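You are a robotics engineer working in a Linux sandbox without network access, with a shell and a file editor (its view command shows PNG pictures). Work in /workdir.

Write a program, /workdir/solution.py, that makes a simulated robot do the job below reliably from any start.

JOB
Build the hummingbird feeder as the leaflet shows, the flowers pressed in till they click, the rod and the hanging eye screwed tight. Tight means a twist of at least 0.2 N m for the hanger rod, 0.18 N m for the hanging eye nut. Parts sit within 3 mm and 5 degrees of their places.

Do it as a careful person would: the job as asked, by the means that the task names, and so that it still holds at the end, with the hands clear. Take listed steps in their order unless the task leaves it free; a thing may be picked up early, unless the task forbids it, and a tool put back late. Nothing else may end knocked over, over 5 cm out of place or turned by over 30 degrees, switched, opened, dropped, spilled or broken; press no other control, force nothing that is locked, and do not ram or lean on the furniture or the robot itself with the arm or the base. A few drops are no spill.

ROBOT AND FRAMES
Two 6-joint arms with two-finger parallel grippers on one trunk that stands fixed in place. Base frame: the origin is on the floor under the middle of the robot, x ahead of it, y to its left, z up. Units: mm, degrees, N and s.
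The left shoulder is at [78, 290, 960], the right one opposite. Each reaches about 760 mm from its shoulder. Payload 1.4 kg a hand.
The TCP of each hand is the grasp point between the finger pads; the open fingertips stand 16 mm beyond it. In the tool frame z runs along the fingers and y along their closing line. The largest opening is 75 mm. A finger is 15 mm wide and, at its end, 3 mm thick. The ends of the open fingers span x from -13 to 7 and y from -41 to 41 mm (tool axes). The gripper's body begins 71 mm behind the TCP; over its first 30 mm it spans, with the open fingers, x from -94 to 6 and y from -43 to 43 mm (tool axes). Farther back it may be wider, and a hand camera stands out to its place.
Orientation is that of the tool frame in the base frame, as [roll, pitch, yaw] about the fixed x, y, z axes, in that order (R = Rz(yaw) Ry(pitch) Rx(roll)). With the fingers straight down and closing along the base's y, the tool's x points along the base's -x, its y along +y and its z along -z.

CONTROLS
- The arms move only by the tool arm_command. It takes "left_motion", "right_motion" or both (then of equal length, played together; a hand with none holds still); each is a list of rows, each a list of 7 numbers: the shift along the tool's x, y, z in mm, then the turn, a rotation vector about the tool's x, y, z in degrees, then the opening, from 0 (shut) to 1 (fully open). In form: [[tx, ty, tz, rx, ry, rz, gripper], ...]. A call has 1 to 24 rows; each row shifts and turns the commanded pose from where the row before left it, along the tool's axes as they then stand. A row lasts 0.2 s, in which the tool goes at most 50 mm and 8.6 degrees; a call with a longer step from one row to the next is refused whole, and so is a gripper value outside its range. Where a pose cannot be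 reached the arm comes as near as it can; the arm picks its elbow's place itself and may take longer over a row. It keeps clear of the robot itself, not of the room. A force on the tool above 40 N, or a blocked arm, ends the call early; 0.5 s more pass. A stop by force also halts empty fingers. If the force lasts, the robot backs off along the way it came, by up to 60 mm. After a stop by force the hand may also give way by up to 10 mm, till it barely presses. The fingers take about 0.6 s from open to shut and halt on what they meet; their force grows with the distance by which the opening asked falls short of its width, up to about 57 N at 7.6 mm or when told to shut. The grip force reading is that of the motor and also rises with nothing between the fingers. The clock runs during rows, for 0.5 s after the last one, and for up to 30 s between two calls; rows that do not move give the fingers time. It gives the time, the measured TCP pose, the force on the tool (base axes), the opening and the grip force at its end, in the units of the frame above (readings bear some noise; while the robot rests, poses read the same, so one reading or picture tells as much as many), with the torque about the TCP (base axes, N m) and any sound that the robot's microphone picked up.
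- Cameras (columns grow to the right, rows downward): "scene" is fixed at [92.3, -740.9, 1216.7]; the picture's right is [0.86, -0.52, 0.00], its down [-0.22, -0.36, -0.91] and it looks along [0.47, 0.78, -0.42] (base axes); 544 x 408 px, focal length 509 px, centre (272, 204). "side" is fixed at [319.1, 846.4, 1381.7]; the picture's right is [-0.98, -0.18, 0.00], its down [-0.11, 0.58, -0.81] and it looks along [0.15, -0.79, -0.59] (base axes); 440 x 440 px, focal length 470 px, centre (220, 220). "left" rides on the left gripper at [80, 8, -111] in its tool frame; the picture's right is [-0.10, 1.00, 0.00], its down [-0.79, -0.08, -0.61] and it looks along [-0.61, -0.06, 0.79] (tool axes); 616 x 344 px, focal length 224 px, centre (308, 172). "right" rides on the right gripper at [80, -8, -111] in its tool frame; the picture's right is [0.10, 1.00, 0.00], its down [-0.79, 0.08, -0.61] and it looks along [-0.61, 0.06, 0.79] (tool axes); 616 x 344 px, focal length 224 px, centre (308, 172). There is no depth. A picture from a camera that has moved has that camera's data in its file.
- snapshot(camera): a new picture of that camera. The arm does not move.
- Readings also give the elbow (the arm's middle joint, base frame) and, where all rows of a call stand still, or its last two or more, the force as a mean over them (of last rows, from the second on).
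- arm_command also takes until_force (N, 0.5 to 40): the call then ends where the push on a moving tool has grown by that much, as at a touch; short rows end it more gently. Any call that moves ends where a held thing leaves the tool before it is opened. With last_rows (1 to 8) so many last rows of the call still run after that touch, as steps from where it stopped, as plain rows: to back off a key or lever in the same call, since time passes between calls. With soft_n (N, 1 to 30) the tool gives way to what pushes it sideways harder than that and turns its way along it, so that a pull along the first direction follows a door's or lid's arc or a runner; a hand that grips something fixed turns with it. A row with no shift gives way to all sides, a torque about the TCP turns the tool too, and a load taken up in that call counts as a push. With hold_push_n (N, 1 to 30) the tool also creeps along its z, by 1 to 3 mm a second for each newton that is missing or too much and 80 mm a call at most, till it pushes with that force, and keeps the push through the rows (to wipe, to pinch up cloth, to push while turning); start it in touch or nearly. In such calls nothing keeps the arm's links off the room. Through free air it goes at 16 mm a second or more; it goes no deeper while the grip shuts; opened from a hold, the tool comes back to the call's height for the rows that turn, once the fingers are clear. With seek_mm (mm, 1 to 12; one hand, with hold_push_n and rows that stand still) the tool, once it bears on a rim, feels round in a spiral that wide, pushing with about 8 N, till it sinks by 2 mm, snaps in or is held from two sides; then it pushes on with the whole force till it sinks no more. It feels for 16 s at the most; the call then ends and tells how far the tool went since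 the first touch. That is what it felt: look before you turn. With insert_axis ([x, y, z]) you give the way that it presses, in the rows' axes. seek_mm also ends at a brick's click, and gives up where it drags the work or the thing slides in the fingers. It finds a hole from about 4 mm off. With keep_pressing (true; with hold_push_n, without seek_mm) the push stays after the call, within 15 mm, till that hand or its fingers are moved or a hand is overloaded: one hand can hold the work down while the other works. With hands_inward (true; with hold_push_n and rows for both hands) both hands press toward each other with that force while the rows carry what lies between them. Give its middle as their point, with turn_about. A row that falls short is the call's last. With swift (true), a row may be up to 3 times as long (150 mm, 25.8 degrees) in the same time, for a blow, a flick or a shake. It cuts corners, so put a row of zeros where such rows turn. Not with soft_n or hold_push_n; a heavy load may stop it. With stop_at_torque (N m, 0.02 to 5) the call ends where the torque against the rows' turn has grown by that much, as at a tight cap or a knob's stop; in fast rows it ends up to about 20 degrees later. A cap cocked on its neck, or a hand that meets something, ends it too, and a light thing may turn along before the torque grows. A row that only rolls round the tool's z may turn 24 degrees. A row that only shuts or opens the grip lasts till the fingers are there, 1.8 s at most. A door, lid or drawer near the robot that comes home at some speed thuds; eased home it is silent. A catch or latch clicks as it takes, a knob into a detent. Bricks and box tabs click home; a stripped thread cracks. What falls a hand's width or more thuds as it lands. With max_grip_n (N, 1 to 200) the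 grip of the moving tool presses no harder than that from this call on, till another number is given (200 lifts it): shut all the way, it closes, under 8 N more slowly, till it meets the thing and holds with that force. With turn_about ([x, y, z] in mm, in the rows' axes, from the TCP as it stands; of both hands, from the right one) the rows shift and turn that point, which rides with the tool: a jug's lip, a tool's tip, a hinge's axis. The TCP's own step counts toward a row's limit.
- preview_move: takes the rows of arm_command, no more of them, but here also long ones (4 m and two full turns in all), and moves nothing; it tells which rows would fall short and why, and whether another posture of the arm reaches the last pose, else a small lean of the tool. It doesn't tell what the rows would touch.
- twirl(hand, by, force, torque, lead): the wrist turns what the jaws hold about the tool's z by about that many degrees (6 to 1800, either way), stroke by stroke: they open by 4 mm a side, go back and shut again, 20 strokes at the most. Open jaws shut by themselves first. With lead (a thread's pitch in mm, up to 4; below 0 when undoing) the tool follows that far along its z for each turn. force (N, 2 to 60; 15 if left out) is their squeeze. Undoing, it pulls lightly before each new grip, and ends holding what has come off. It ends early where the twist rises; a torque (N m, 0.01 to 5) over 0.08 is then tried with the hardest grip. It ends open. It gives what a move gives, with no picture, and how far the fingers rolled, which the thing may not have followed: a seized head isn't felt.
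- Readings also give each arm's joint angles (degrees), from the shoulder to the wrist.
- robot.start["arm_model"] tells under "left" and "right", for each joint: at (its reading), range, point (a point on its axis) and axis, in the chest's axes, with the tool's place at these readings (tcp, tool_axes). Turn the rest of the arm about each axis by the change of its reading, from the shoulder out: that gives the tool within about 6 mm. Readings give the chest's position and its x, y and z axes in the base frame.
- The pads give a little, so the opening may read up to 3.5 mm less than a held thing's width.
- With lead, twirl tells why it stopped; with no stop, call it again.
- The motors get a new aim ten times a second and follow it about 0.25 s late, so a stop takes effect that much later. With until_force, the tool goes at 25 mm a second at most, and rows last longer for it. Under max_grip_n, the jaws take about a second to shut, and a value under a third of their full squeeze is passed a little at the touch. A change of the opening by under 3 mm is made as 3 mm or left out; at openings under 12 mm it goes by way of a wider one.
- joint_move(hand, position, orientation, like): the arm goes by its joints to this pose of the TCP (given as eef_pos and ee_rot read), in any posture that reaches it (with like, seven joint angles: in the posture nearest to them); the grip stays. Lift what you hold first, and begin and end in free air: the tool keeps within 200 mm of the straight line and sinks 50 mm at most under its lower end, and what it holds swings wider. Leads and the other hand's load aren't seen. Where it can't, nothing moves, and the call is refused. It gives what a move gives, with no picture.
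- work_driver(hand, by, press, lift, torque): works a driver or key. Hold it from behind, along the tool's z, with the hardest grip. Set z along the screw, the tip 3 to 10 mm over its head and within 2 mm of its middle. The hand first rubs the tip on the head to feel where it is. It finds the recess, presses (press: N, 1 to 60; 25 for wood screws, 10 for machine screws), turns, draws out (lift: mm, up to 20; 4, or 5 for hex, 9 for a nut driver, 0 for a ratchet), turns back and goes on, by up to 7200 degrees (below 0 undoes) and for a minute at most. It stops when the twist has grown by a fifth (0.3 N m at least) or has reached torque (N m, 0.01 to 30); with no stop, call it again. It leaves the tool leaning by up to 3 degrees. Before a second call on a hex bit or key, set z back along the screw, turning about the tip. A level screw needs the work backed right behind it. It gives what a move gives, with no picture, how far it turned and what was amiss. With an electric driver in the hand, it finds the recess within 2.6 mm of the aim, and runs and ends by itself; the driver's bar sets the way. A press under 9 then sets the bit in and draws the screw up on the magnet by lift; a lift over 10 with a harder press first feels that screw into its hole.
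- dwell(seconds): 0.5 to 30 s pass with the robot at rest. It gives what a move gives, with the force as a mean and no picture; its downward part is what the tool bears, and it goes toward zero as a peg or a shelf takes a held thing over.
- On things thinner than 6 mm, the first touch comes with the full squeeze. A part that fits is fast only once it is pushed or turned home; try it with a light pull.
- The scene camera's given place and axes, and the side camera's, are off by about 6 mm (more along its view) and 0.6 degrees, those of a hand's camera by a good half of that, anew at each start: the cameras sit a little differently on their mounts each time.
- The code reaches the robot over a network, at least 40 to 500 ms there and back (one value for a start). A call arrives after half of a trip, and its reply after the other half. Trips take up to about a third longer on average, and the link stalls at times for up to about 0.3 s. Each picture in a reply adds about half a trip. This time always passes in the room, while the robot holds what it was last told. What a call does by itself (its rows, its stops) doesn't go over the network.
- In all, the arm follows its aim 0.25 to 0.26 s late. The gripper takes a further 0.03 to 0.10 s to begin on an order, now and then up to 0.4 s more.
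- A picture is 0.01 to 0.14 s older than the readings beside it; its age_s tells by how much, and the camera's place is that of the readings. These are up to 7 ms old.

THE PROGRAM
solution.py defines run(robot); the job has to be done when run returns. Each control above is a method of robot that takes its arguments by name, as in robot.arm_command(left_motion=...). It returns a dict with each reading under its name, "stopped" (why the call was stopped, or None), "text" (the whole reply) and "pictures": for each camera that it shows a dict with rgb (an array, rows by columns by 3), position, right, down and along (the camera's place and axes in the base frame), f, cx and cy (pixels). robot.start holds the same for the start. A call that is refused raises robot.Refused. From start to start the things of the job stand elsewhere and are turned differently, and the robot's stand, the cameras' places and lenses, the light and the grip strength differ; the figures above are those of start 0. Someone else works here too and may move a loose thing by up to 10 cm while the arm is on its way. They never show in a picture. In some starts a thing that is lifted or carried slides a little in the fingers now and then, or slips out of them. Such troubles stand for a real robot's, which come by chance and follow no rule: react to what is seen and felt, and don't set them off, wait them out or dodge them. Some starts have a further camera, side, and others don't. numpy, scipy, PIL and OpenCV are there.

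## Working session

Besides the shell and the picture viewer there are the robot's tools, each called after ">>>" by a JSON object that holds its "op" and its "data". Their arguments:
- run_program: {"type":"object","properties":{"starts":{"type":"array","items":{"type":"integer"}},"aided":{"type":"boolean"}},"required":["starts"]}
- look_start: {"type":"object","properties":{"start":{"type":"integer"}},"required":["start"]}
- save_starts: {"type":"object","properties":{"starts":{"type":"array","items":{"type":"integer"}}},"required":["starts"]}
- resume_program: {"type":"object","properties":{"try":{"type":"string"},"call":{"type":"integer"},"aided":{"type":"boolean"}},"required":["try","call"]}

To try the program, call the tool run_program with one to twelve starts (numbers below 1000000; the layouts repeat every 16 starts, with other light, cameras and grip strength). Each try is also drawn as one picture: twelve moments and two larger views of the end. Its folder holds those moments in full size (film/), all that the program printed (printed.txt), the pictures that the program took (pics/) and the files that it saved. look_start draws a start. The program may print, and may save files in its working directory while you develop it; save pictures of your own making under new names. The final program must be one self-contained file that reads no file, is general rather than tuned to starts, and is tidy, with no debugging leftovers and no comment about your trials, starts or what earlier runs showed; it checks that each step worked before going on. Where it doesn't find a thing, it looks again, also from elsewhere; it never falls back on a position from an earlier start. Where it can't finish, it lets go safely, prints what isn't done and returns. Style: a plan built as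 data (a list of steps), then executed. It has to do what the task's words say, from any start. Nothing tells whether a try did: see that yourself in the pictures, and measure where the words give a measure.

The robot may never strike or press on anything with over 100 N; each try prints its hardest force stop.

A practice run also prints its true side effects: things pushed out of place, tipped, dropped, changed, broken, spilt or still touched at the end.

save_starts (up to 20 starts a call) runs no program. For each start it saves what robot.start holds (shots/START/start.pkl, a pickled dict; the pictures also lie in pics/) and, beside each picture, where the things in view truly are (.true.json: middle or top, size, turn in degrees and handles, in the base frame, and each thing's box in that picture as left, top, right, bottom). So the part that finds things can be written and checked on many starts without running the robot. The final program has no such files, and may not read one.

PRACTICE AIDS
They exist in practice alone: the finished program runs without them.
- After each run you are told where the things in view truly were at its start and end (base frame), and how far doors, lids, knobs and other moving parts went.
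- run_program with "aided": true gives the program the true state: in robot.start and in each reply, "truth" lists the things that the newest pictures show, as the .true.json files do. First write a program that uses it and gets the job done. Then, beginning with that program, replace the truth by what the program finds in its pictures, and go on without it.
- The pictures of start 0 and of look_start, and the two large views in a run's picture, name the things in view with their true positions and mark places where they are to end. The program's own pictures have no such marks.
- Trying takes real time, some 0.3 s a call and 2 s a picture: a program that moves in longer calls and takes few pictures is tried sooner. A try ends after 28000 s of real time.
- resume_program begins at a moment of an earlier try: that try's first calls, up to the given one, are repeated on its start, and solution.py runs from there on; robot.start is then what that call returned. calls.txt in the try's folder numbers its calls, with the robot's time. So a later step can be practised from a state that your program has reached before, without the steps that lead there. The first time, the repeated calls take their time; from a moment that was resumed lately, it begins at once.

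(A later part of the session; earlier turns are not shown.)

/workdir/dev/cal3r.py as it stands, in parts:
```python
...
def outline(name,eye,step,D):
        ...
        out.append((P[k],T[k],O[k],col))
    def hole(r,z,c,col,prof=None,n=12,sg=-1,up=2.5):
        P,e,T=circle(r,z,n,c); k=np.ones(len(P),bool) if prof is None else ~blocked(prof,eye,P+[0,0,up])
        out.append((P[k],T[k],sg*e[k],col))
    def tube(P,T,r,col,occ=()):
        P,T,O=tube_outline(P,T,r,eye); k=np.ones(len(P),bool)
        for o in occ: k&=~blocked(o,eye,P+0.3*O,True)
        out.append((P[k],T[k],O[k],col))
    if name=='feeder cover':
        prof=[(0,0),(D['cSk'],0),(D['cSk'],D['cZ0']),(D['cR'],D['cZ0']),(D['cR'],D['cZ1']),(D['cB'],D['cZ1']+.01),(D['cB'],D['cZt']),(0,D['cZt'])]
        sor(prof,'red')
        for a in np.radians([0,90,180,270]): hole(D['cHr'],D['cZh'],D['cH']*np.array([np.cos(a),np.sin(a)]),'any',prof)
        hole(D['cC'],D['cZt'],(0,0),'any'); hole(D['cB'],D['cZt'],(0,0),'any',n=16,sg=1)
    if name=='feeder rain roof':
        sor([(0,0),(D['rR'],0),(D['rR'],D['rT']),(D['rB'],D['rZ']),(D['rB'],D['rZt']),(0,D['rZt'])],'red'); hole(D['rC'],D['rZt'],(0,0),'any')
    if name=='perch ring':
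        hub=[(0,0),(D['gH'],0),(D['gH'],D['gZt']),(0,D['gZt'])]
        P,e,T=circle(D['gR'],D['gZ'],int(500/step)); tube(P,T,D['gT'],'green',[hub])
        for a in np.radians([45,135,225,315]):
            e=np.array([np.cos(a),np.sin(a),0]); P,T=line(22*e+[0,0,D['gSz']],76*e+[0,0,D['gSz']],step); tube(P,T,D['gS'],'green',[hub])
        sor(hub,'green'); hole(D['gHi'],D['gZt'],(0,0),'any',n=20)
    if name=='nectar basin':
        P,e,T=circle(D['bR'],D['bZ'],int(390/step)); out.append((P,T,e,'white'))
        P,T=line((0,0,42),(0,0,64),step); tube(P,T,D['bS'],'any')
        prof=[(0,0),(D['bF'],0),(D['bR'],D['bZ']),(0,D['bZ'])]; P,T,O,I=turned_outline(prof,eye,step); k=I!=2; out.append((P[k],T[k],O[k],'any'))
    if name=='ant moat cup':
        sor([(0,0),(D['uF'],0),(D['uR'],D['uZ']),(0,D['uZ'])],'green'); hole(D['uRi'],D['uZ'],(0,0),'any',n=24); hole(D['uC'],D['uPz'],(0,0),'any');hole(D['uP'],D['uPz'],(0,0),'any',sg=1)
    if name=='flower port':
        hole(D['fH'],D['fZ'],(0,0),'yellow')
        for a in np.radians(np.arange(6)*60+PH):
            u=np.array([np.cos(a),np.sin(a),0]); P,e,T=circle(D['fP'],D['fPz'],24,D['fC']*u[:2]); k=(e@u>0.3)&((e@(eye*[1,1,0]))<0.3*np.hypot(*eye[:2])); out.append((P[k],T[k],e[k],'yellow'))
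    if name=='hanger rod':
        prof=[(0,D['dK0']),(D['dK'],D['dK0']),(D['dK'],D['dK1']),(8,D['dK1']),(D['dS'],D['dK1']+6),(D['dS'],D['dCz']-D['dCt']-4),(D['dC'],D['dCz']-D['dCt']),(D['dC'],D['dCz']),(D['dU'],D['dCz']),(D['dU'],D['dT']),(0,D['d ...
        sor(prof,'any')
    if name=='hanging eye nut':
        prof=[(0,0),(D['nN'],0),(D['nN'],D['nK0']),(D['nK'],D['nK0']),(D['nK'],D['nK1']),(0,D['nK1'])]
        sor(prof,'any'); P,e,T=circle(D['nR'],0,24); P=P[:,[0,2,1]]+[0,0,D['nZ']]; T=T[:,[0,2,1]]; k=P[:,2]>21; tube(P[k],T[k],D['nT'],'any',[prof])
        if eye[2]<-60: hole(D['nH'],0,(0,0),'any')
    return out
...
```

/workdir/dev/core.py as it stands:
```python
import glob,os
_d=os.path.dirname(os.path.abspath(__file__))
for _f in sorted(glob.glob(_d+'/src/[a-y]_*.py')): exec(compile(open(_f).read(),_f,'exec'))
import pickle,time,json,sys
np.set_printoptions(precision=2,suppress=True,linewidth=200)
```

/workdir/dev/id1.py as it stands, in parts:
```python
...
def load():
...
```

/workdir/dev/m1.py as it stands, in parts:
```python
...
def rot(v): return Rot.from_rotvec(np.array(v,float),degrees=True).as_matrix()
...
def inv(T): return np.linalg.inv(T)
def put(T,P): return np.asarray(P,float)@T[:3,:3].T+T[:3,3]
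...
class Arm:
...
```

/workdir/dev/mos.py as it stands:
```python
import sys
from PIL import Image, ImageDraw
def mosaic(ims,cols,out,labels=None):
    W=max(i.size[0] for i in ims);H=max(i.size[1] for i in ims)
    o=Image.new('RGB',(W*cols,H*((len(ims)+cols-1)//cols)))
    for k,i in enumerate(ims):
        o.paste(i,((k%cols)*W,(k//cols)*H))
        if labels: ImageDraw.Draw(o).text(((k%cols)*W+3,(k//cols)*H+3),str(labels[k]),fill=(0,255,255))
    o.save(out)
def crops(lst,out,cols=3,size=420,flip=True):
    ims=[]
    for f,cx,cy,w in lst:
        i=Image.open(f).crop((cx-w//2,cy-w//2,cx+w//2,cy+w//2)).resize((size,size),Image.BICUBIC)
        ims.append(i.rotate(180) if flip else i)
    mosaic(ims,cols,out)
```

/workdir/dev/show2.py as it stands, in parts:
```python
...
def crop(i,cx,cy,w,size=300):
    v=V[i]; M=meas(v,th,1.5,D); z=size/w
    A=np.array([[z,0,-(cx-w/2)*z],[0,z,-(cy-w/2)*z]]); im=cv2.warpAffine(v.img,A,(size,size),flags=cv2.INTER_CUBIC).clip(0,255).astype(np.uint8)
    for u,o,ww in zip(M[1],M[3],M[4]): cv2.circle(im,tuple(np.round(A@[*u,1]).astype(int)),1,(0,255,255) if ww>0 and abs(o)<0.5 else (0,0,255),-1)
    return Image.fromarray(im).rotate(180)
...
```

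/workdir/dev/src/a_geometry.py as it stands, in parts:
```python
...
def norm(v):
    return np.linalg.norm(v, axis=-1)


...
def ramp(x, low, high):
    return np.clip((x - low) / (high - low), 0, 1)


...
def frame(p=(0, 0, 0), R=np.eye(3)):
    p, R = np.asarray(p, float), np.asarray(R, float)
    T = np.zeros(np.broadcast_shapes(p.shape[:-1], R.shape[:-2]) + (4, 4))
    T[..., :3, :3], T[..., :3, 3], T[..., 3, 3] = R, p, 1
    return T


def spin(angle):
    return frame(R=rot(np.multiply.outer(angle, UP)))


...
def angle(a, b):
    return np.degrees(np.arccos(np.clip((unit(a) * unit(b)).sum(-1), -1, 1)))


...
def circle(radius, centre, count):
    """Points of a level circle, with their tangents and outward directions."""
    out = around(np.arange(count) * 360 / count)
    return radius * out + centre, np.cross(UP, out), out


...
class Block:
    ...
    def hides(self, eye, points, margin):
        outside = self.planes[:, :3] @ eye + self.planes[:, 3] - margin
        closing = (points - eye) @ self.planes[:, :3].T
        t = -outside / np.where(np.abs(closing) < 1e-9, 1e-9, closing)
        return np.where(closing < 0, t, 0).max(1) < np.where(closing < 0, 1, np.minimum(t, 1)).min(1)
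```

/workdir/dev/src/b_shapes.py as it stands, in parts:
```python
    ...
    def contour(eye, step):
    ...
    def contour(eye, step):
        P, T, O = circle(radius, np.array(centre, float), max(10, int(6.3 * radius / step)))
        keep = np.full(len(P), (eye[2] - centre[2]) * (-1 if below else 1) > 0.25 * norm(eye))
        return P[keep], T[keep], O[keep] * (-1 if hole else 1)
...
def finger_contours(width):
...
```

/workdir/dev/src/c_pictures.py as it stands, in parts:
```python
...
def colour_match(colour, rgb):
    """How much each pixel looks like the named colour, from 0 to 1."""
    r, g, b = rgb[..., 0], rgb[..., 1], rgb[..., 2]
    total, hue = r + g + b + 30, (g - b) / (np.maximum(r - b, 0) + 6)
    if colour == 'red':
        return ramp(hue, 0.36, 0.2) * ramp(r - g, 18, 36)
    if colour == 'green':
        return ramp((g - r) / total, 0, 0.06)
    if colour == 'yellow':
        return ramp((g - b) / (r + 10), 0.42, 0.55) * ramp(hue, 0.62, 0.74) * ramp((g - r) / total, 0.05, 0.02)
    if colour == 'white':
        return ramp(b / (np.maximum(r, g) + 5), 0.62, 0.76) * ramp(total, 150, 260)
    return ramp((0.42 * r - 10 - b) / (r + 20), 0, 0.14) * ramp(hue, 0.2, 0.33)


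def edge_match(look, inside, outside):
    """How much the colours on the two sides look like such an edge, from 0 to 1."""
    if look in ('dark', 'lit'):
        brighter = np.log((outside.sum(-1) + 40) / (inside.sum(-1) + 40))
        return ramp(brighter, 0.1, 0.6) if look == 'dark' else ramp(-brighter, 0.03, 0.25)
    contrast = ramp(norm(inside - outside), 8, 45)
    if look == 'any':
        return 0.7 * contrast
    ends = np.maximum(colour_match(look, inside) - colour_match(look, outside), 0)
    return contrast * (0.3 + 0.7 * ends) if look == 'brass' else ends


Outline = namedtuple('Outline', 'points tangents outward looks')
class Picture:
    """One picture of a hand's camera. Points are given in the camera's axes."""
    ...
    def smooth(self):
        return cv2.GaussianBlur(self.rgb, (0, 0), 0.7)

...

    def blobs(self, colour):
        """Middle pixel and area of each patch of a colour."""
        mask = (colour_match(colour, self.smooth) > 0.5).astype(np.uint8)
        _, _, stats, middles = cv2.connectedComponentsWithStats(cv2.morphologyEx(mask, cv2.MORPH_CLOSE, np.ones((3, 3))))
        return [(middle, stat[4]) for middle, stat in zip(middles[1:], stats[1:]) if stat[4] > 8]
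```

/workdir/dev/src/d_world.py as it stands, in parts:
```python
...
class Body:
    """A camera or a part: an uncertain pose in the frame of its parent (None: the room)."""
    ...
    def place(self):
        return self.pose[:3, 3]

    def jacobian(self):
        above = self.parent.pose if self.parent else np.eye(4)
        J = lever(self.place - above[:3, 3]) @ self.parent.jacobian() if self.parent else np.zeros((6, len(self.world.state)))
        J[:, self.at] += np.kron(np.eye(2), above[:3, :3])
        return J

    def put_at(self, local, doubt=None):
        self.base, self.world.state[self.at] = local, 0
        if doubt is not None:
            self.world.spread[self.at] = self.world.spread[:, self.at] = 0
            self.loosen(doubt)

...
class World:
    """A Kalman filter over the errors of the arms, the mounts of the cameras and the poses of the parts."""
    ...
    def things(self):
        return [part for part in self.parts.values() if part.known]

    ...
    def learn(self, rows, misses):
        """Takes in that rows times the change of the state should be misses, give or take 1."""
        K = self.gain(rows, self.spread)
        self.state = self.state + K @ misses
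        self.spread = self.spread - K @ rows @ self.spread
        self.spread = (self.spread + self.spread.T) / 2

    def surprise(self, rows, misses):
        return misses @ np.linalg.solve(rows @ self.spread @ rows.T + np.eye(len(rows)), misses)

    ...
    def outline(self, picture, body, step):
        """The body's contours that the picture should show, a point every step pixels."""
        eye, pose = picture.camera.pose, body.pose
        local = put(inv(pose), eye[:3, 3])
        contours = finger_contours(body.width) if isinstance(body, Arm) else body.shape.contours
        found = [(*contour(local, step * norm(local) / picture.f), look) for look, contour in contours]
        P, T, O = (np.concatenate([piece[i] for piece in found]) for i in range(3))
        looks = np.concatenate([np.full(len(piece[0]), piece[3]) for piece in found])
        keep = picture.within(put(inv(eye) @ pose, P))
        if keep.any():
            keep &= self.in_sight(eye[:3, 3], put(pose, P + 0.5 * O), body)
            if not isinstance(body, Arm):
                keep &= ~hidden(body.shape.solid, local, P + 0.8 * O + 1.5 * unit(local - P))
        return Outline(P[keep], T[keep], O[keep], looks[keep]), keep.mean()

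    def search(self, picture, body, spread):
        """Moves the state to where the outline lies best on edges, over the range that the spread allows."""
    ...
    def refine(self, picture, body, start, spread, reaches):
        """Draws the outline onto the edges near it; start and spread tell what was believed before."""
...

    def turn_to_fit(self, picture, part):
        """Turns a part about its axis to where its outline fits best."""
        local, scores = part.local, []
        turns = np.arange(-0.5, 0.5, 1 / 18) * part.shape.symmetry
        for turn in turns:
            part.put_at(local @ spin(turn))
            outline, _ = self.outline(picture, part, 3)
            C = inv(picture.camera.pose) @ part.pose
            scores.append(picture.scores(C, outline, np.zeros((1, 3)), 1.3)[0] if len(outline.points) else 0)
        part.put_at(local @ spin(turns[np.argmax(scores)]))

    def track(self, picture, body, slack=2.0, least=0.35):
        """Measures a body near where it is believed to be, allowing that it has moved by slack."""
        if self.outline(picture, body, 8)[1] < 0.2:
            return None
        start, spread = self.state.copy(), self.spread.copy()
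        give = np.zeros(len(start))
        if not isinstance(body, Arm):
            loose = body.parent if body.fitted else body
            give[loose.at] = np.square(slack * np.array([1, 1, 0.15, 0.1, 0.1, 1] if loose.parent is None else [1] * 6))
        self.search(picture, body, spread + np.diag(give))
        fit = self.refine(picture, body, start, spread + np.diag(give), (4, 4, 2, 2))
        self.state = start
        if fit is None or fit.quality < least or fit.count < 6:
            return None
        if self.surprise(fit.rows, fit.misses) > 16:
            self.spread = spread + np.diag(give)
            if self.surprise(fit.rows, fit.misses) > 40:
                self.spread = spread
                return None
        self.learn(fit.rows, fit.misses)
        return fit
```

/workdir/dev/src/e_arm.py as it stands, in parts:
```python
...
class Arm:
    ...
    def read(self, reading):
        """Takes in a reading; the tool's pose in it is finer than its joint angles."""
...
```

View /tmp/c.png

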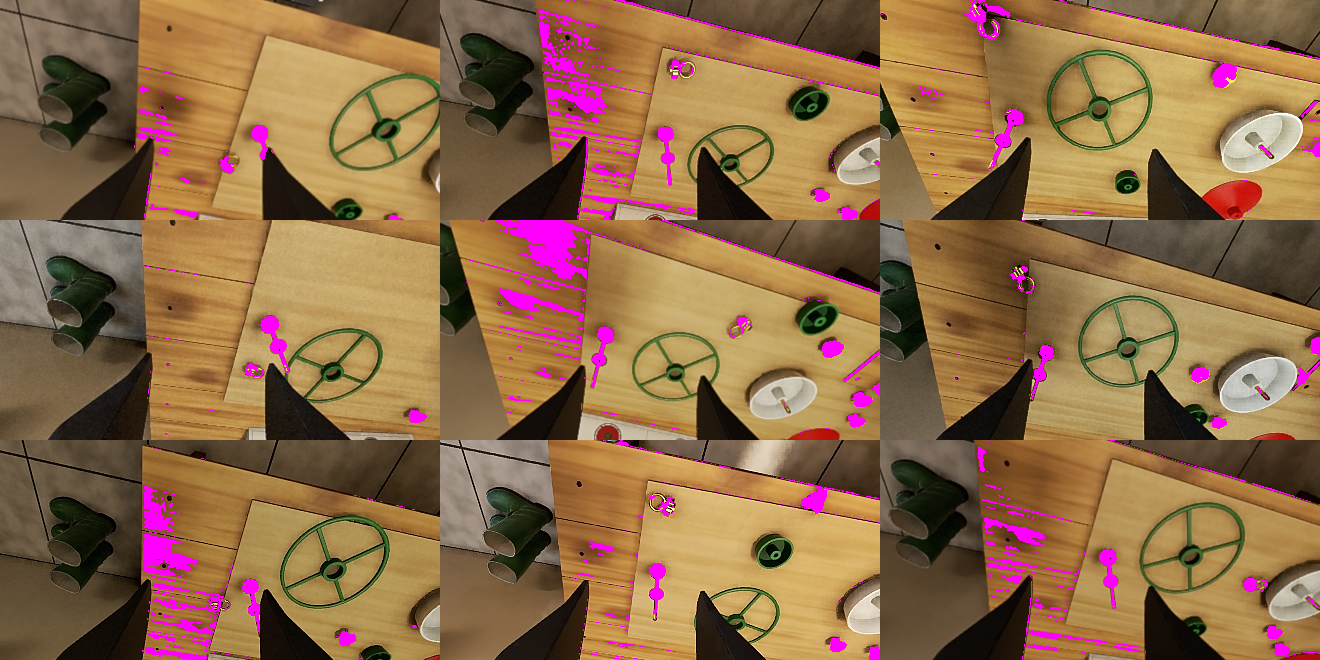

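```bash
cd /workdir/dev; python3 - <<'E'
s=open('src/c_pictures.py').read()
s=s.replace("""    if colour == 'white':
        return ramp(b / (np.maximum(r, g) + 5), 0.62, 0.76) * ramp(total, 150, 260)
    return ramp((0.42 * r - 10 - b) / (r + 20), 0, 0.14) * ramp(hue, 0.2, 0.33)
""","""    return ramp(b / (np.maximum(r, g) + 5), 0.62, 0.76) * ramp(total, 150, 260)


def brassy(rgb, ground):
    \"\"\"Brass has the hue of wood, but less blue than whatever lies around it.\"\"\"
    r, g, b = rgb[..., 0], rgb[..., 1], rgb[..., 2]
    hue, bluer = (g - b) / (np.maximum(r - b, 0) + 6), (ground[..., 2] + 5) / (ground[..., 0] + 15) - (b + 5) / (r + 15)
    return ramp(bluer, 0.04, 0.16) * ramp(hue, 0.2, 0.33) * ramp(r - g, -8, 4)
""")
s=s.replace("""    ends = np.maximum(colour_match(look, inside) - colour_match(look, outside), 0)
    return contrast * (0.3 + 0.7 * ends) if look == 'brass' else ends
""","""    if look == 'brass':
        return contrast * (0.35 + 0.65 * brassy(inside, outside)) * (1 - 0.8 * brassy(outside, inside))
    return np.maximum(colour_match(look, inside) - colour_match(look, outside), 0)
""")
a=s.index("    def blobs(")
s=s[:a]+'''    def blobs(self, colour):
        """Middle pixel and area of each patch of a colour, the largest first."""
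        if colour == 'brass':
            ground = cv2.medianBlur(self.smooth.astype(np.uint8), 41).astype(np.float32)
            match = brassy(self.smooth, ground) * ramp(norm(self.smooth - ground), 25, 45) * (ground[..., 0] > 50)
        else:
            match = colour_match(colour, self.smooth)
        mask = cv2.morphologyEx((match > 0.5).astype(np.uint8), cv2.MORPH_CLOSE, np.ones((3, 3)))
        _, _, stats, middles = cv2.connectedComponentsWithStats(mask)
        return [(middles[i], stats[i, 4]) for i in np.argsort(-stats[:, 4]) if i and stats[i, 4] > 12]
'''
open('src/c_pictures.py','w').write(s)
E
cat > src/f_finding.py <<'E'


# ---------------------------------------------------------------- finding the parts

FLOWERS = ['flower 1', 'flower 2', 'flower 3', 'flower 4']
PARTS = ['basin', 'ring', 'cover', 'roof', 'cup', *FLOWERS, 'rod', 'nut']
TABLE = np.array([(230, -620), (790, 760)])

Stance = namedtuple('Stance', 'tilt lift give')
STANCES = {'basin': [Stance(0, 0, 3)], 'ring': [Stance(0, 0, 4)], 'cover': [Stance(0, 0, 4)], 'roof': [Stance(0, 0, 4)],
           'cup': [Stance(0, 0, 10)], 'flower': [Stance(0, 0, 3), Stance(61, 3, 5)],
           'rod': [Stance(0, 0, 2)], 'nut': [Stance(90, 12, 10)]}
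PATCH = {'basin': (2500, 22000), 'ring': (900, 6000), 'cover': (3500, 22000), 'roof': (3500, 26000), 'cup': (600, 4500),
         'flower': (250, 1500), 'rod': (350, 3000), 'nut': (60, 1200)}


def height_rows(world, part):
    rows = part.jacobian()[2:3].copy()
    rows[0, world.table] -= 1
    return rows


def settle(world, part):
    """Uses that a loose part stands level on the board or on the table, once the pictures leave no doubt."""
    if part.level or part.parent:
        return
    pose, J = part.pose, part.jacobian()
    stance = min(STANCES[part.kind], key=lambda stance: abs(stance.tilt - angle(pose[:3, 2], UP)))
    if stance.tilt == 0:
        rows, misses = J[3:5] / 0.15, np.degrees(np.cross(pose[:3, 2], UP))[:2] / 0.15
        if world.surprise(rows, misses) > 12:
            return
        world.learn(rows, misses)
    rows = height_rows(world, part)
    above, doubt = part.place[2] - stance.lift - world.board, np.sqrt(rows @ world.spread @ rows.T).item()
    for level in (0, -BOARD):
        if abs(above - level) < 2.5 * doubt + 0.7 and (doubt < 1.6 or level == 0 and part.shape.radius > 50):
            give = 0.25 if stance.tilt == 0 else 1.0
            world.learn(rows / give, np.array([level - above]) / give)
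            part.level = True
            return


def patch_point(world, picture, pixel, height):
    eye = picture.camera.pose
    ray = eye[:3, :3] @ picture.ray(pixel)
    return eye[:3, 3] + ray * (world.board + height - eye[2, 3]) / min(ray[2], -1e-3)


def try_stance(world, picture, part, pixel, stance, turn):
    """Fits the part to a patch, supposing that it rests in that stance. Leaves the world at the fit."""
    R = rot(turn * UP) @ rot((stance.tilt, 0, 0))
    seen = R @ (0, 0, {'flower': 21, 'rod': 30, 'nut': 10}.get(part.kind, part.shape.height / 2))
    pose = frame(patch_point(world, picture, pixel, stance.lift + seen[2]) - seen, R)
    turning = 12 if stance.tilt else 4 if part.shape.symmetry else 0
    part.put_at(pose, [40, 40, 40, stance.give, stance.give, turning])
    world.learn(height_rows(world, part) / 4, np.array([-0.5]))
    start, near = world.state.copy(), np.zeros(len(world.state))
    near[part.at[:2]] = (0.25 * part.shape.size + 1) ** 2
    world.search(picture, part, np.diag(near))
    if part.shape.radius > 50:
        start = world.state.copy()
        world.refine(picture, part, start, world.spread, (9, 9, 5))
    if part.shape.symmetry and not stance.tilt:
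        turned = world.turn_to_fit(picture, part)
        part.base = part.base @ spin(turned)
    fit = world.refine(picture, part, start, world.spread, (4, 4, 2, 2))
    if fit is None or world.outline(picture, part, 8)[1] < 0.45:
        return 0.0, None
    world.state = start
    return fit.quality - 0.012 * world.surprise(fit.rows, fit.misses), fit


def likely_turns(world, picture, part, pixel, stance):
    """The two most likely headings of a part that lies on its side."""
    turns, scores = np.arange(0, 360, 15.0), []
    shifts = np.stack(np.meshgrid(*[np.arange(-9, 9.1, 1.5)] * 2, 0), -1).reshape(-1, 3) @ picture.camera.pose[:3, :3]
    for turn in turns:
        R = rot(turn * UP) @ rot((stance.tilt, 0, 0))
        seen = R @ (0, 0, 21 if part.kind == 'flower' else 10)
        pose = frame(patch_point(world, picture, pixel, stance.lift + seen[2]) - seen, R)
        C = inv(picture.camera.pose) @ pose
        scores.append(picture.scores(C, whole_outline(part.shape.contours, inv(C)[:3, 3], 3 / picture.f), shifts, 1.3).max())
    first = np.argmax(scores)
    return turns[first], turns[np.argmax(np.where(np.abs((turns - turns[first] + 180) % 360 - 180) > 40, scores, 0))]


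def explained(world, picture, pixel, colour):
    """Whether a patch belongs to a gripper or to a part that is already known."""
    eye = picture.camera.pose
    ray = eye[:3, :3] @ picture.ray(pixel)
    return any(norm(np.cross(put(part.pose, part.shape.middle) - eye[:3, 3], ray)) < 0.8 * part.shape.size + 4
               for part in world.things() if colour in (part.shape.colour, 'brass') and (part.kind != 'ring' or colour == 'white')
               and (part.kind, colour) != ('rod', 'yellow'))


def find(world, picture, wanted=PARTS):
    """Looks all over the picture for those of the wanted parts whose place is not known."""
    for colour in ('white', 'green', 'red', 'yellow', 'brass'):
        def missing():
            return {world.parts[name].kind: world.parts[name] for name in reversed(wanted)
                    if not world.parts[name].known and world.parts[name].shape.colour == colour}
        for pixel, area in picture.blobs(colour) if missing() else ():
            point = patch_point(world, picture, pixel, 15)
            if (point[:2] < TABLE[0]).any() or (point[:2] > TABLE[1]).any() or explained(world, picture, pixel, colour):
                continue
            area = area * (norm(point - picture.camera.place) / picture.f) ** 2 * picture.ray(pixel)[2] ** 3
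            saved, best = (world.state.copy(), world.spread.copy()), (0.0,)
            for part in missing().values():
                for stance in STANCES[part.kind] if PATCH[part.kind][0] < area < PATCH[part.kind][1] else ():
                    if best[0] > 0.8 and stance.tilt:
                        continue
                    for turn in likely_turns(world, picture, part, pixel, stance) if stance.tilt else (0,):
                        score, fit = try_stance(world, picture, part, pixel, stance, turn)
                        world.trace(part, area, stance, turn, score, fit)
                        if score > best[0]:
                            best = score, fit, part, part.base, world.state, world.spread
                        world.state, world.spread = saved[0].copy(), saved[1].copy()
            if best[0] > (0.45 if colour == 'brass' else 0.55):
                _, fit, part, part.base, world.state, world.spread = best
                world.learn(fit.rows, fit.misses)
                part.known, part.level = True, False
                settle(world, part)
E
python3 - <<'E'
s=open('/workdir/dev/src/d_world.py').read()
s=s.replace('''        contours = finger_contours(body.width) if isinstance(body, Arm) else body.shape.contours
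        found = [(*contour(local, step * norm(local) / picture.f), look) for look, contour in contours]
        P, T, O = (np.concatenate([piece[i] for piece in found]) for i in range(3))
        looks = np.concatenate([np.full(len(piece[0]), piece[3]) for piece in found])
''','''        contours = finger_contours(body.width) if isinstance(body, Arm) else body.shape.contours
        P, T, O, looks = whole_outline(contours, local, step / picture.f)
''')
a=s.index("    def turn_to_fit"); b=s.index("    def track")
s=s[:a]+'''    def turn_to_fit(self, picture, part):
        """The turn about its axis at which a part's outline fits best."""
        C = inv(picture.camera.pose) @ part.pose
        turns = np.arange(-0.5, 0.5, 3 / part.shape.symmetry / (1 if part.shape.radius > 50 else 0.3)) * part.shape.symmetry
        outlines = (whole_outline(part.shape.contours, inv(C @ spin(turn))[:3, 3], 3 / picture.f) for turn in turns)
        return turns[np.argmax([picture.scores(C @ spin(turn), outline, np.zeros((1, 3)), 1.3)[0]
                                for turn, outline in zip(turns, outlines)])]

    def trace(self, *what):
        pass

'''+s[b:]
open('/workdir/dev/src/d_world.py','w').write(s)
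s=open('/workdir/dev/src/c_pictures.py').read()
s=s.replace('''looks')

''','''looks')


def whole_outline(contours, eye, spacing):
    """Points on the contours as the eye sees them, spacing (radians) apart."""
    found = [(*contour(eye, spacing * norm(eye)), look) for look, contour in contours]
    return Outline(*(np.concatenate([piece[i] for piece in found]) for i in range(3)),
                   np.concatenate([np.full(len(piece[0]), piece[3]) for piece in found]))

''',1)
open('/workdir/dev/src/c_pictures.py','w').write(s)
E
cat > dv.py <<'E'
from core import *
from mos import *
NAME={'basin':'nectar basin','cover':'feeder cover','ring':'perch ring','roof':'feeder rain roof','cup':'ant moat cup','rod':'hanger rod','nut':'hanging eye nut','flower':'flower port'}
def truth(s):
    th={}
    for f in glob.glob(f'/workdir/shots/{s%16}/pics/*.true.json'):
        for t in json.load(open(f))['things']: th[(t['name'],tuple(t['centre']))]=t
    return list(th.values())
def errors(w,th):
    o={}
    for n,p in w.parts.items():
        if not p.known: o[n]=None; continue
        c=put(p.pose,p.shape.middle); ts=[t for t in th if t['name']==NAME[p.kind]]
        if not ts: continue
        t=min(ts,key=lambda t:norm(c-t['centre'])); o[n]=np.r_[c-t['centre'],angle(p.pose[:3,2],UP)-t['tilt']]
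    return o
def draw(w,pic,bodies=None,k=2,box=None):
    im=cv2.resize((255*(pic.rgb/255)**.75).astype(np.uint8),None,fx=k,fy=k,interpolation=cv2.INTER_CUBIC)
    for b in bodies or w.things():
        o,_=w.outline(pic,b,3)
        for p in pic.pixel(put(inv(pic.camera.pose)@b.pose,o.points)): cv2.circle(im,tuple(((p+.5)*k).astype(int).tolist()),1 if k>2 else 0,(0,255,255),-1)
    im=Image.fromarray(im)
    return im.crop([int(v*k) for v in box]) if box is not None else im
def world_for(st):
    w=World(); A={h:Arm(w,st,h) for h in ('left','right')}
    for n in PARTS: w.parts[n]=Body(w,None,np.eye(4),[0]*6,n.split()[0])
    return w,A
E
cat > t1.py <<'E'
from dv import *
verb=len(sys.argv)>1
for s in map(int,sys.argv[1:] or (1,2,3,5,6,7,10,11,12,15)):
    L=pickle.load(open(f'/workdir/runs/005_start{s}/log.pkl','rb')); st=L[0][2]; w,A=world_for(st); t0=time.time(); n=0; ims=[]
    if verb: w.trace=lambda part,area,stance,turn,score,fit: print('   try',part.kind,int(area),stance.tilt,turn,round(score,2),fit and (round(fit.quality,2),int(fit.count)),part.place.round())
    for k,Q,r in L[1:]:
        if k=='play':
            for a in A.values(): a.read(r)
            continue
        for h,d in r['pictures'].items():
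            if h not in A: continue
            pic=Picture(A[h].camera,d); n+=1; q={}
            if A[h].width>20: f=w.track(pic,A[h]); q['fing']=f and round(f.quality,2)
            for p in w.things():
                if w.outline(pic,p,8)[1]>.2:
                    f=w.track(pic,p); q[p.kind+str(len(q))]=f and round(f.quality,2)
                    if f: settle(w,p)
            find(w,pic)
            if verb: print(h,' '.join(f'{k}={v}' for k,v in q.items())); ims.append(draw(w,pic,k=1))
            if n==2: first=[k for k,p in w.parts.items() if not p.known]
    e=errors(w,truth(s)); v=np.array([x for x in e.values() if x is not None]); m=np.median(v,0)
    print(s,f'{(time.time()-t0)/n:.2f}s/pic','missing first',first,'missing',[k for k,x in e.items() if x is None],'median',m,'bad',{k:x.round().tolist() for k,x in e.items() if x is not None and (np.abs(x-m)>[3,3,2,4]).any()},'unlevel',[k for k,p in w.parts.items() if p.known and not p.level])
    if verb: mosaic(ims[:4],2,'/tmp/c.png')
E
python3 t1.py
```

```text
1 1.54s/pic missing first ['basin', 'ring', 'cover', 'roof', 'cup', 'flower 1', 'flower 2', 'flower 3', 'flower 4', 'rod', 'nut'] missing ['basin', 'ring', 'cover', 'roof', 'cup', 'flower 1', 'flower 2', 'flower 3', 'flower 4', 'rod', 'nut'] median nan bad {} unlevel []
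2 2.10s/pic missing first ['basin', 'ring', 'cover', 'roof', 'cup', 'flower 1', 'flower 2', 'flower 3', 'flower 4', 'rod', 'nut'] missing ['basin', 'ring', 'cover', 'roof', 'cup', 'flower 1', 'flower 2', 'flower 3', 'flower 4', 'rod', 'nut'] median nan bad {} unlevel []
3 1.90s/pic missing first ['basin', 'ring', 'cover', 'roof', 'cup', 'flower 1', 'flower 2', 'flower 3', 'flower 4', 'rod', 'nut'] missing ['basin', 'ring', 'cover', 'roof', 'cup', 'flower 1', 'flower 2', 'flower 3', 'flower 4', 'rod', 'nut'] median nan bad {} unlevel []
5 1.39s/pic missing first ['basin', 'ring', 'cover', 'roof', 'cup', 'flower 1', 'flower 2', 'flower 3', 'flower 4', 'rod', 'nut'] missing ['basin', 'ring', 'cover', 'roof', 'cup', 'flower 1', 'flower 2', 'flower 3', 'flower 4', 'rod', 'nut'] median nan bad {} unlevel []
6 1.94s/pic missing first ['basin', 'ring', 'cover', 'roof', 'cup', 'flower 1', 'flower 2', 'flower 3', 'flower 4', 'rod', 'nut'] missing ['basin', 'ring', 'cover', 'roof', 'cup', 'flower 1', 'flower 2', 'flower 3', 'flower 4', 'rod', 'nut'] median nan bad {} unlevel []
7 1.68s/pic missing first ['basin', 'ring', 'cover', 'roof', 'cup', 'flower 1', 'flower 2', 'flower 3', 'flower 4', 'rod', 'nut'] missing ['basin', 'ring', 'cover', 'roof', 'cup', 'flower 1', 'flower 2', 'flower 3', 'flower 4', 'rod', 'nut'] median nan bad {} unlevel []
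10 1.73s/pic missing first ['basin', 'ring', 'cover', 'roof', 'cup', 'flower 1', 'flower 2', 'flower 3', 'flower 4', 'rod', 'nut'] missing ['basin', 'ring', 'cover', 'roof', 'cup', 'flower 1', 'flower 2', 'flower 3', 'flower 4', 'rod', 'nut'] median nan bad {} unlevel []
11 1.64s/pic missing first ['basin', 'ring', 'cover', 'roof', 'cup', 'flower 1', 'flower 2', 'flower 3', 'flower 4', 'rod', 'nut'] missing ['basin', 'ring', 'cover', 'roof', 'cup', 'flower 1', 'flower 2', 'flower 3', 'flower 4', 'rod', 'nut'] median nan bad {} unlevel []
12 1.43s/pic missing first ['basin', 'ring', 'cover', 'roof', 'cup', 'flower 1', 'flower 2', 'flower 3', 'flower 4', 'rod', 'nut'] missing ['basin', 'ring', 'cover', 'roof', 'cup', 'flower 1', 'flower 2', 'flower 3', 'flower 4', 'rod', 'nut'] median nan bad {} unlevel []
15 1.83s/pic missing first ['basin', 'ring', 'cover', 'roof', 'cup', 'flower 1', 'flower 2', 'flower 3', 'flower 4', 'rod', 'nut'] missing ['basin', 'ring', 'cover', 'roof', 'cup', 'flower 1', 'flower 2', 'flower 3', 'flower 4', 'rod', 'nut'] median nan bad {} unlevel []
numpy/_core/fromnumeric.py:3860: RuntimeWarning: Mean of empty slice.
  return _methods._mean(a, axis=axis, dtype=dtype,
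numpy/_core/_methods.py:144: RuntimeWarning: invalid value encountered in scalar divide
  ret = ret.dtype.type(ret / rcount)
```

```bash
cd /workdir/dev; python3 t1.py 2 2>&1 | head -12
```

```text
   try basin 11672 0 0 0.0 None [460. 200. 742.]
   try cup 1823 0 0 0.0 None [399.   3. 742.]
   try ring 1823 0 0 0.0 None [401.  -2. 742.]
   try cup 1571 0 0 0.0 None [513. -54. 742.]
   try ring 1571 0 0 0.0 None [517. -60. 742.]
   try roof 11181 0 0 0.0 None [428. 473. 742.]
   try cover 11181 0 0 0.0 None [431. 477. 742.]
   try roof 8071 0 0 0.0 None [576. 433. 742.]
   try cover 8071 0 0 0.0 None [582. 437. 742.]
   try flower 561 0 0 0.0 None [344. 243. 742.]
   try flower 561 61 240.0 0.0 None [361. 233. 745.]
   try flower 561 61 285.0 0.0 None [363. 247. 745.]
```

```bash
cd /workdir/dev; python3 - <<'E'
s=open('src/a_geometry.py').read()
s=s.replace("""        closing = (points - eye) @ self.planes[:, :3].T
""","""        if outside.max() < 0:
            return np.zeros(len(points), bool)
        closing = (points - eye) @ self.planes[:, :3].T
""")
open('src/a_geometry.py','w').write(s)
E
python3 t1.py 2>&1 | cut -c1-330
```

```text
1 0.57s/pic missing first ['flower 4', 'nut'] missing [] median [  3.13 -20.34   4.1    0.06] bad {'basin': [3.0, -15.0, 4.0, 0.0], 'ring': [-4.0, -15.0, 4.0, 0.0], 'cover': [14.0, -16.0, 4.0, 0.0], 'roof': [13.0, -23.0, 4.0, 0.0], 'cup': [-3.0, -21.0, 4.0, 0.0], 'flower 1': [7.0, -20.0, 4.0, 0.0], 'flower 4': [6.0, -12.0, 6.0, 
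2 0.38s/pic missing first [] missing [] median [ 3.42 -7.87  5.22  0.06] bad {'ring': [-1.0, -9.0, 5.0, 0.0], 'cover': [8.0, -8.0, 5.0, 0.0], 'roof': [7.0, -9.0, 5.0, 0.0], 'cup': [0.0, -6.0, 5.0, 0.0], 'rod': [-3.0, -8.0, 6.0, 0.0], 'nut': [-5.0, -7.0, 5.0, 0.0]} unlevel []
3 0.39s/pic missing first ['flower 4'] missing [] median [-7.49  8.07  2.29  0.04] bad {'ring': [-3.0, 8.0, 2.0, 0.0], 'cover': [-14.0, 7.0, 2.0, 0.0], 'roof': [-10.0, 12.0, 2.0, 0.0], 'flower 2': [-12.0, 8.0, 3.0, 0.0], 'flower 3': [-12.0, -0.0, 6.0, -2.0], 'flower 4': [-7.0, 12.0, 2.0, 0.0], 'rod': [0.0, 8.0, 2.0, 0.0], 'nut':
5 0.34s/pic missing first ['cover', 'flower 3', 'flower 4'] missing ['cover'] median [ 1.77 -3.82  2.01  0.08] bad {'roof': [5.0, -4.0, 2.0, 0.0], 'flower 3': [2.0, 1.0, -0.0, 0.0], 'flower 4': [3.0, 4.0, -1.0, 0.0], 'rod': [-2.0, -4.0, 2.0, 0.0], 'nut': [-2.0, -5.0, 2.0, 1.0]} unlevel ['cup', 'flower 3', 'flower 4']
6 0.32s/pic missing first [] missing [] median [-3.44  0.37  2.15  0.05] bad {'cover': [-7.0, -1.0, 2.0, 0.0]} unlevel []
7 0.42s/pic missing first ['cup'] missing [] median [16.19  9.26 -5.13  0.26] bad {'basin': [13.0, 11.0, -5.0, 0.0], 'ring': [22.0, 11.0, -5.0, 0.0], 'cover': [3.0, 9.0, -5.0, 0.0], 'roof': [11.0, 16.0, -5.0, 0.0], 'cup': [16.0, 14.0, -5.0, 0.0], 'flower 1': [11.0, 7.0, -5.0, 0.0], 'flower 2': [23.0, 4.0, -14.0, 0.0], 'flower 3'
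10 0.50s/pic missing first [] missing [] median [  1.5  -13.26   3.25   0.07] bad {'ring': [-5.0, -12.0, 3.0, 0.0], 'cover': [11.0, -11.0, 3.0, 0.0], 'roof': [6.0, -16.0, 3.0, 0.0], 'flower 2': [7.0, -13.0, 4.0, 0.0], 'flower 3': [11.0, -15.0, 3.0, 0.0], 'flower 4': [-2.0, -15.0, 3.0, 0.0], 'rod': [-9.0, -13.0, 4.0, 0.0], 'nut':
11 0.40s/pic missing first [] missing [] median [  3.04 -17.92   3.81   0.07] bad {'ring': [-5.0, -21.0, 4.0, 0.0], 'cover': [12.0, -17.0, 4.0, 0.0], 'roof': [11.0, -21.0, 4.0, 0.0], 'cup': [-5.0, -16.0, 4.0, 0.0], 'flower 1': [-4.0, -14.0, 3.0, 2.0], 'flower 2': [5.0, -14.0, 4.0, 0.0], 'flower 3': [7.0, -21.0, 4.0, 0.0], 'flowe
12 0.37s/pic missing first ['cup'] missing [] median [-2.78 -0.7   0.76  0.08] bad {'nut': [-1.0, -1.0, -3.0, 13.0]} unlevel ['roof']
15 0.60s/pic missing first [] missing [] median [ -0.31 -14.64   3.56   0.06] bad {'ring': [-6.0, -13.0, 3.0, 0.0], 'cover': [8.0, -12.0, 4.0, 0.0], 'roof': [8.0, -19.0, 3.0, 0.0], 'flower 3': [4.0, -18.0, 4.0, 0.0], 'flower 4': [-6.0, -21.0, 8.0, 68.0], 'rod': [-10.0, -15.0, 4.0, 0.0], 'nut': [364.0, -22.0, 15.0, -20.0]} unleve
```

```bash
cd /workdir/dev; python3 - <<'E'
s=open('dv.py').read()
a=s.index("def errors"); b=s.index("def draw")
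s=s[:a]+'''def errors(w,th):
    G=np.eye(4)
    for it in range(3):
        o={}; X=[]
        for n,p in w.parts.items():
            if not p.known: o[n]=None; continue
            c0=put(p.pose,p.shape.middle); c=put(G,c0); ts=[t for t in th if t['name']==NAME[p.kind]]
            if not ts: continue
            t=min(ts,key=lambda t:norm(c-t['centre'])); o[n]=np.r_[c-t['centre'],angle(p.pose[:3,2],UP)-t['tilt']]
            if p.kind in('basin','ring','cover','rod','roof') and norm(o[n][:2])<50: X.append((c0,t['centre']))
        if len(X)<2: break
        a,b=np.array(X).transpose(1,0,2); u,v=a-a.mean(0),b-b.mean(0); y=np.degrees(np.arctan2(np.cross(u,v)[:,2].sum(),(u*v)[:,:2].sum()))
        G=frame(b.mean(0))@spin(y)@frame(-a.mean(0))
    w.G=G
    return o
'''+s[b:]
open('dv.py','w').write(s)
s=open('t1.py').read()
s=s.replace("'median',m,","'rms',np.sqrt(np.median(v**2,0)),").replace("(np.abs(x-m)>[3,3,2,4])","(np.abs(x)>[2.5,2.5,2,4])")
open('t1.py','w').write(s)
E
python3 t1.py 2>&1 | cut -c1-400; python3 t1.py 5 | cut -c1-200 | head -24
```

```text
1 0.58s/pic missing first ['flower 4', 'nut'] missing [] rms [0.88 2.3  1.75 0.07] bad {'basin': [-1.0, 3.0, 2.0, 0.0], 'ring': [-2.0, 3.0, 1.0, 0.0], 'flower 4': [-1.0, 2.0, 3.0, 0.0], 'rod': [2.0, -10.0, -6.0, 0.0], 'nut': [4.0, 2.0, -1.0, -13.0]} unlevel ['flower 4', 'nut']
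2 0.43s/pic missing first [] missing [] rms [0.1  0.29 0.39 0.06] bad {} unlevel []
3 0.47s/pic missing first ['flower 4'] missing [] rms [0.12 0.36 0.22 0.07] bad {'flower 3': [-1.0, -5.0, 4.0, -2.0], 'nut': [254.0, 273.0, -6.0, 13.0]} unlevel ['flower 3', 'nut']
5 0.40s/pic missing first ['cover', 'flower 3', 'flower 4'] missing ['cover'] rms [0.21 0.45 0.24 0.12] bad {'flower 3': [-1.0, 3.0, -2.0, 0.0], 'flower 4': [-0.0, 6.0, -3.0, 0.0]} unlevel ['cup', 'flower 3', 'flower 4']
6 0.34s/pic missing first [] missing [] rms [0.39 0.22 0.22 0.05] bad {} unlevel []
7 0.48s/pic missing first ['cup'] missing [] rms [2.62 4.11 1.49 0.26] bad {'basin': [-3.0, 4.0, 2.0, 0.0], 'ring': [-3.0, 4.0, 1.0, 0.0], 'cover': [-2.0, 5.0, 2.0, 0.0], 'roof': [3.0, 1.0, 1.0, 0.0], 'cup': [-1.0, 3.0, 1.0, 0.0], 'flower 1': [-2.0, 4.0, 1.0, 0.0], 'flower 2': [3.0, -4.0, -7.0, 0.0], 'flower 3': [8.0, 22.0, -1.0, 0.0], 'flower 4': [-11.0, -12.0, 2.0, 66.0], 'rod': [4.0, -14.0, -7.
10 0.58s/pic missing first [] missing [] rms [0.25 0.52 0.32 0.07] bad {'nut': [-10.0, -11.0, 1.0, 28.0]} unlevel ['cup']
11 0.56s/pic missing first [] missing [] rms [0.31 0.36 0.25 0.07] bad {'nut': [0.0, -1.0, -1.0, 6.0]} unlevel []
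12 0.34s/pic missing first ['cup'] missing [] rms [0.25 0.18 0.43 0.08] bad {'nut': [1.0, 0.0, -4.0, 13.0]} unlevel ['roof']
15 0.60s/pic missing first [] missing [] rms [0.26 0.44 0.27 0.07] bad {'flower 4': [-3.0, -5.0, 4.0, 68.0], 'nut': [372.0, -2.0, 12.0, -20.0]} unlevel ['flower 4']
   try basin 12711 0 0 0.85 (np.float64(0.86), 183) [419. 224. 742.]
   try cup 3418 0 0 0.25 (np.float64(0.3), 24) [508.  -8. 743.]
   try ring 3418 0 0 0.52 (np.float64(0.91), 202) [533. -24. 743.]
   try cup 1067 0 0 0.0 None [314.  91. 752.]
   try ring 1067 0 0 -0.02 (np.float64(0.09), 13) [318.  70. 743.]
   try roof 11668 0 0 0.96 (np.float64(0.97), 92) [583. 471. 743.]
   try cover 11668 0 0 0.19 (np.float64(0.57), 78) [574. 472. 743.]
   try cover 3543 0 0 0.0 None [374. 494. 746.]
   try flower 632 0 0 0.96 (np.float64(0.98), 43) [551. 316. 745.]
   try flower 669 0 0 0.85 (np.float64(0.86), 37) [622. 219. 745.]
   try rod 2001 0 0 0.94 (np.float64(0.98), 59) [ 487. -218.  745.]
   try nut 960 90 240.0 0.0 None [603. 101. 756.]
   try nut 960 90 90.0 0.0 None [584. 106. 756.]
   try nut 698 90 165.0 0.64 (np.float64(0.67), 26) [ 561. -179.  756.]
   try nut 698 90 15.0 0.57 (np.float64(0.57), 18) [ 561. -160.  756.]
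left fing=1.0
   try ring 5867 0 0 0.05 (np.float64(0.1), 22) [ 437. -518.  740.]
   try cup 1922 0 0 0.74 (np.float64(0.81), 46) [316.  79. 740.]
   try ring 1922 0 0 0.01 (np.float64(0.09), 11) [308.  47. 740.]
   try ring 3341 0 0 0.86 (np.float64(0.9), 177) [539. -20. 740.]
right fing=1.0 basin1=0.62 flower2=0.89 flower3=0.72 rod4=0.96 nut5=0.76
left fing=0.82 ring1=0.89 roof2=1.0 flower3=0.94 nut4=0.53
right fing=1.0 ring1=0.88 flower2=0.86 nut3=0.72
left ring0=0.92 flower1=0.92 rod2=0.88 nut3=0.7
```

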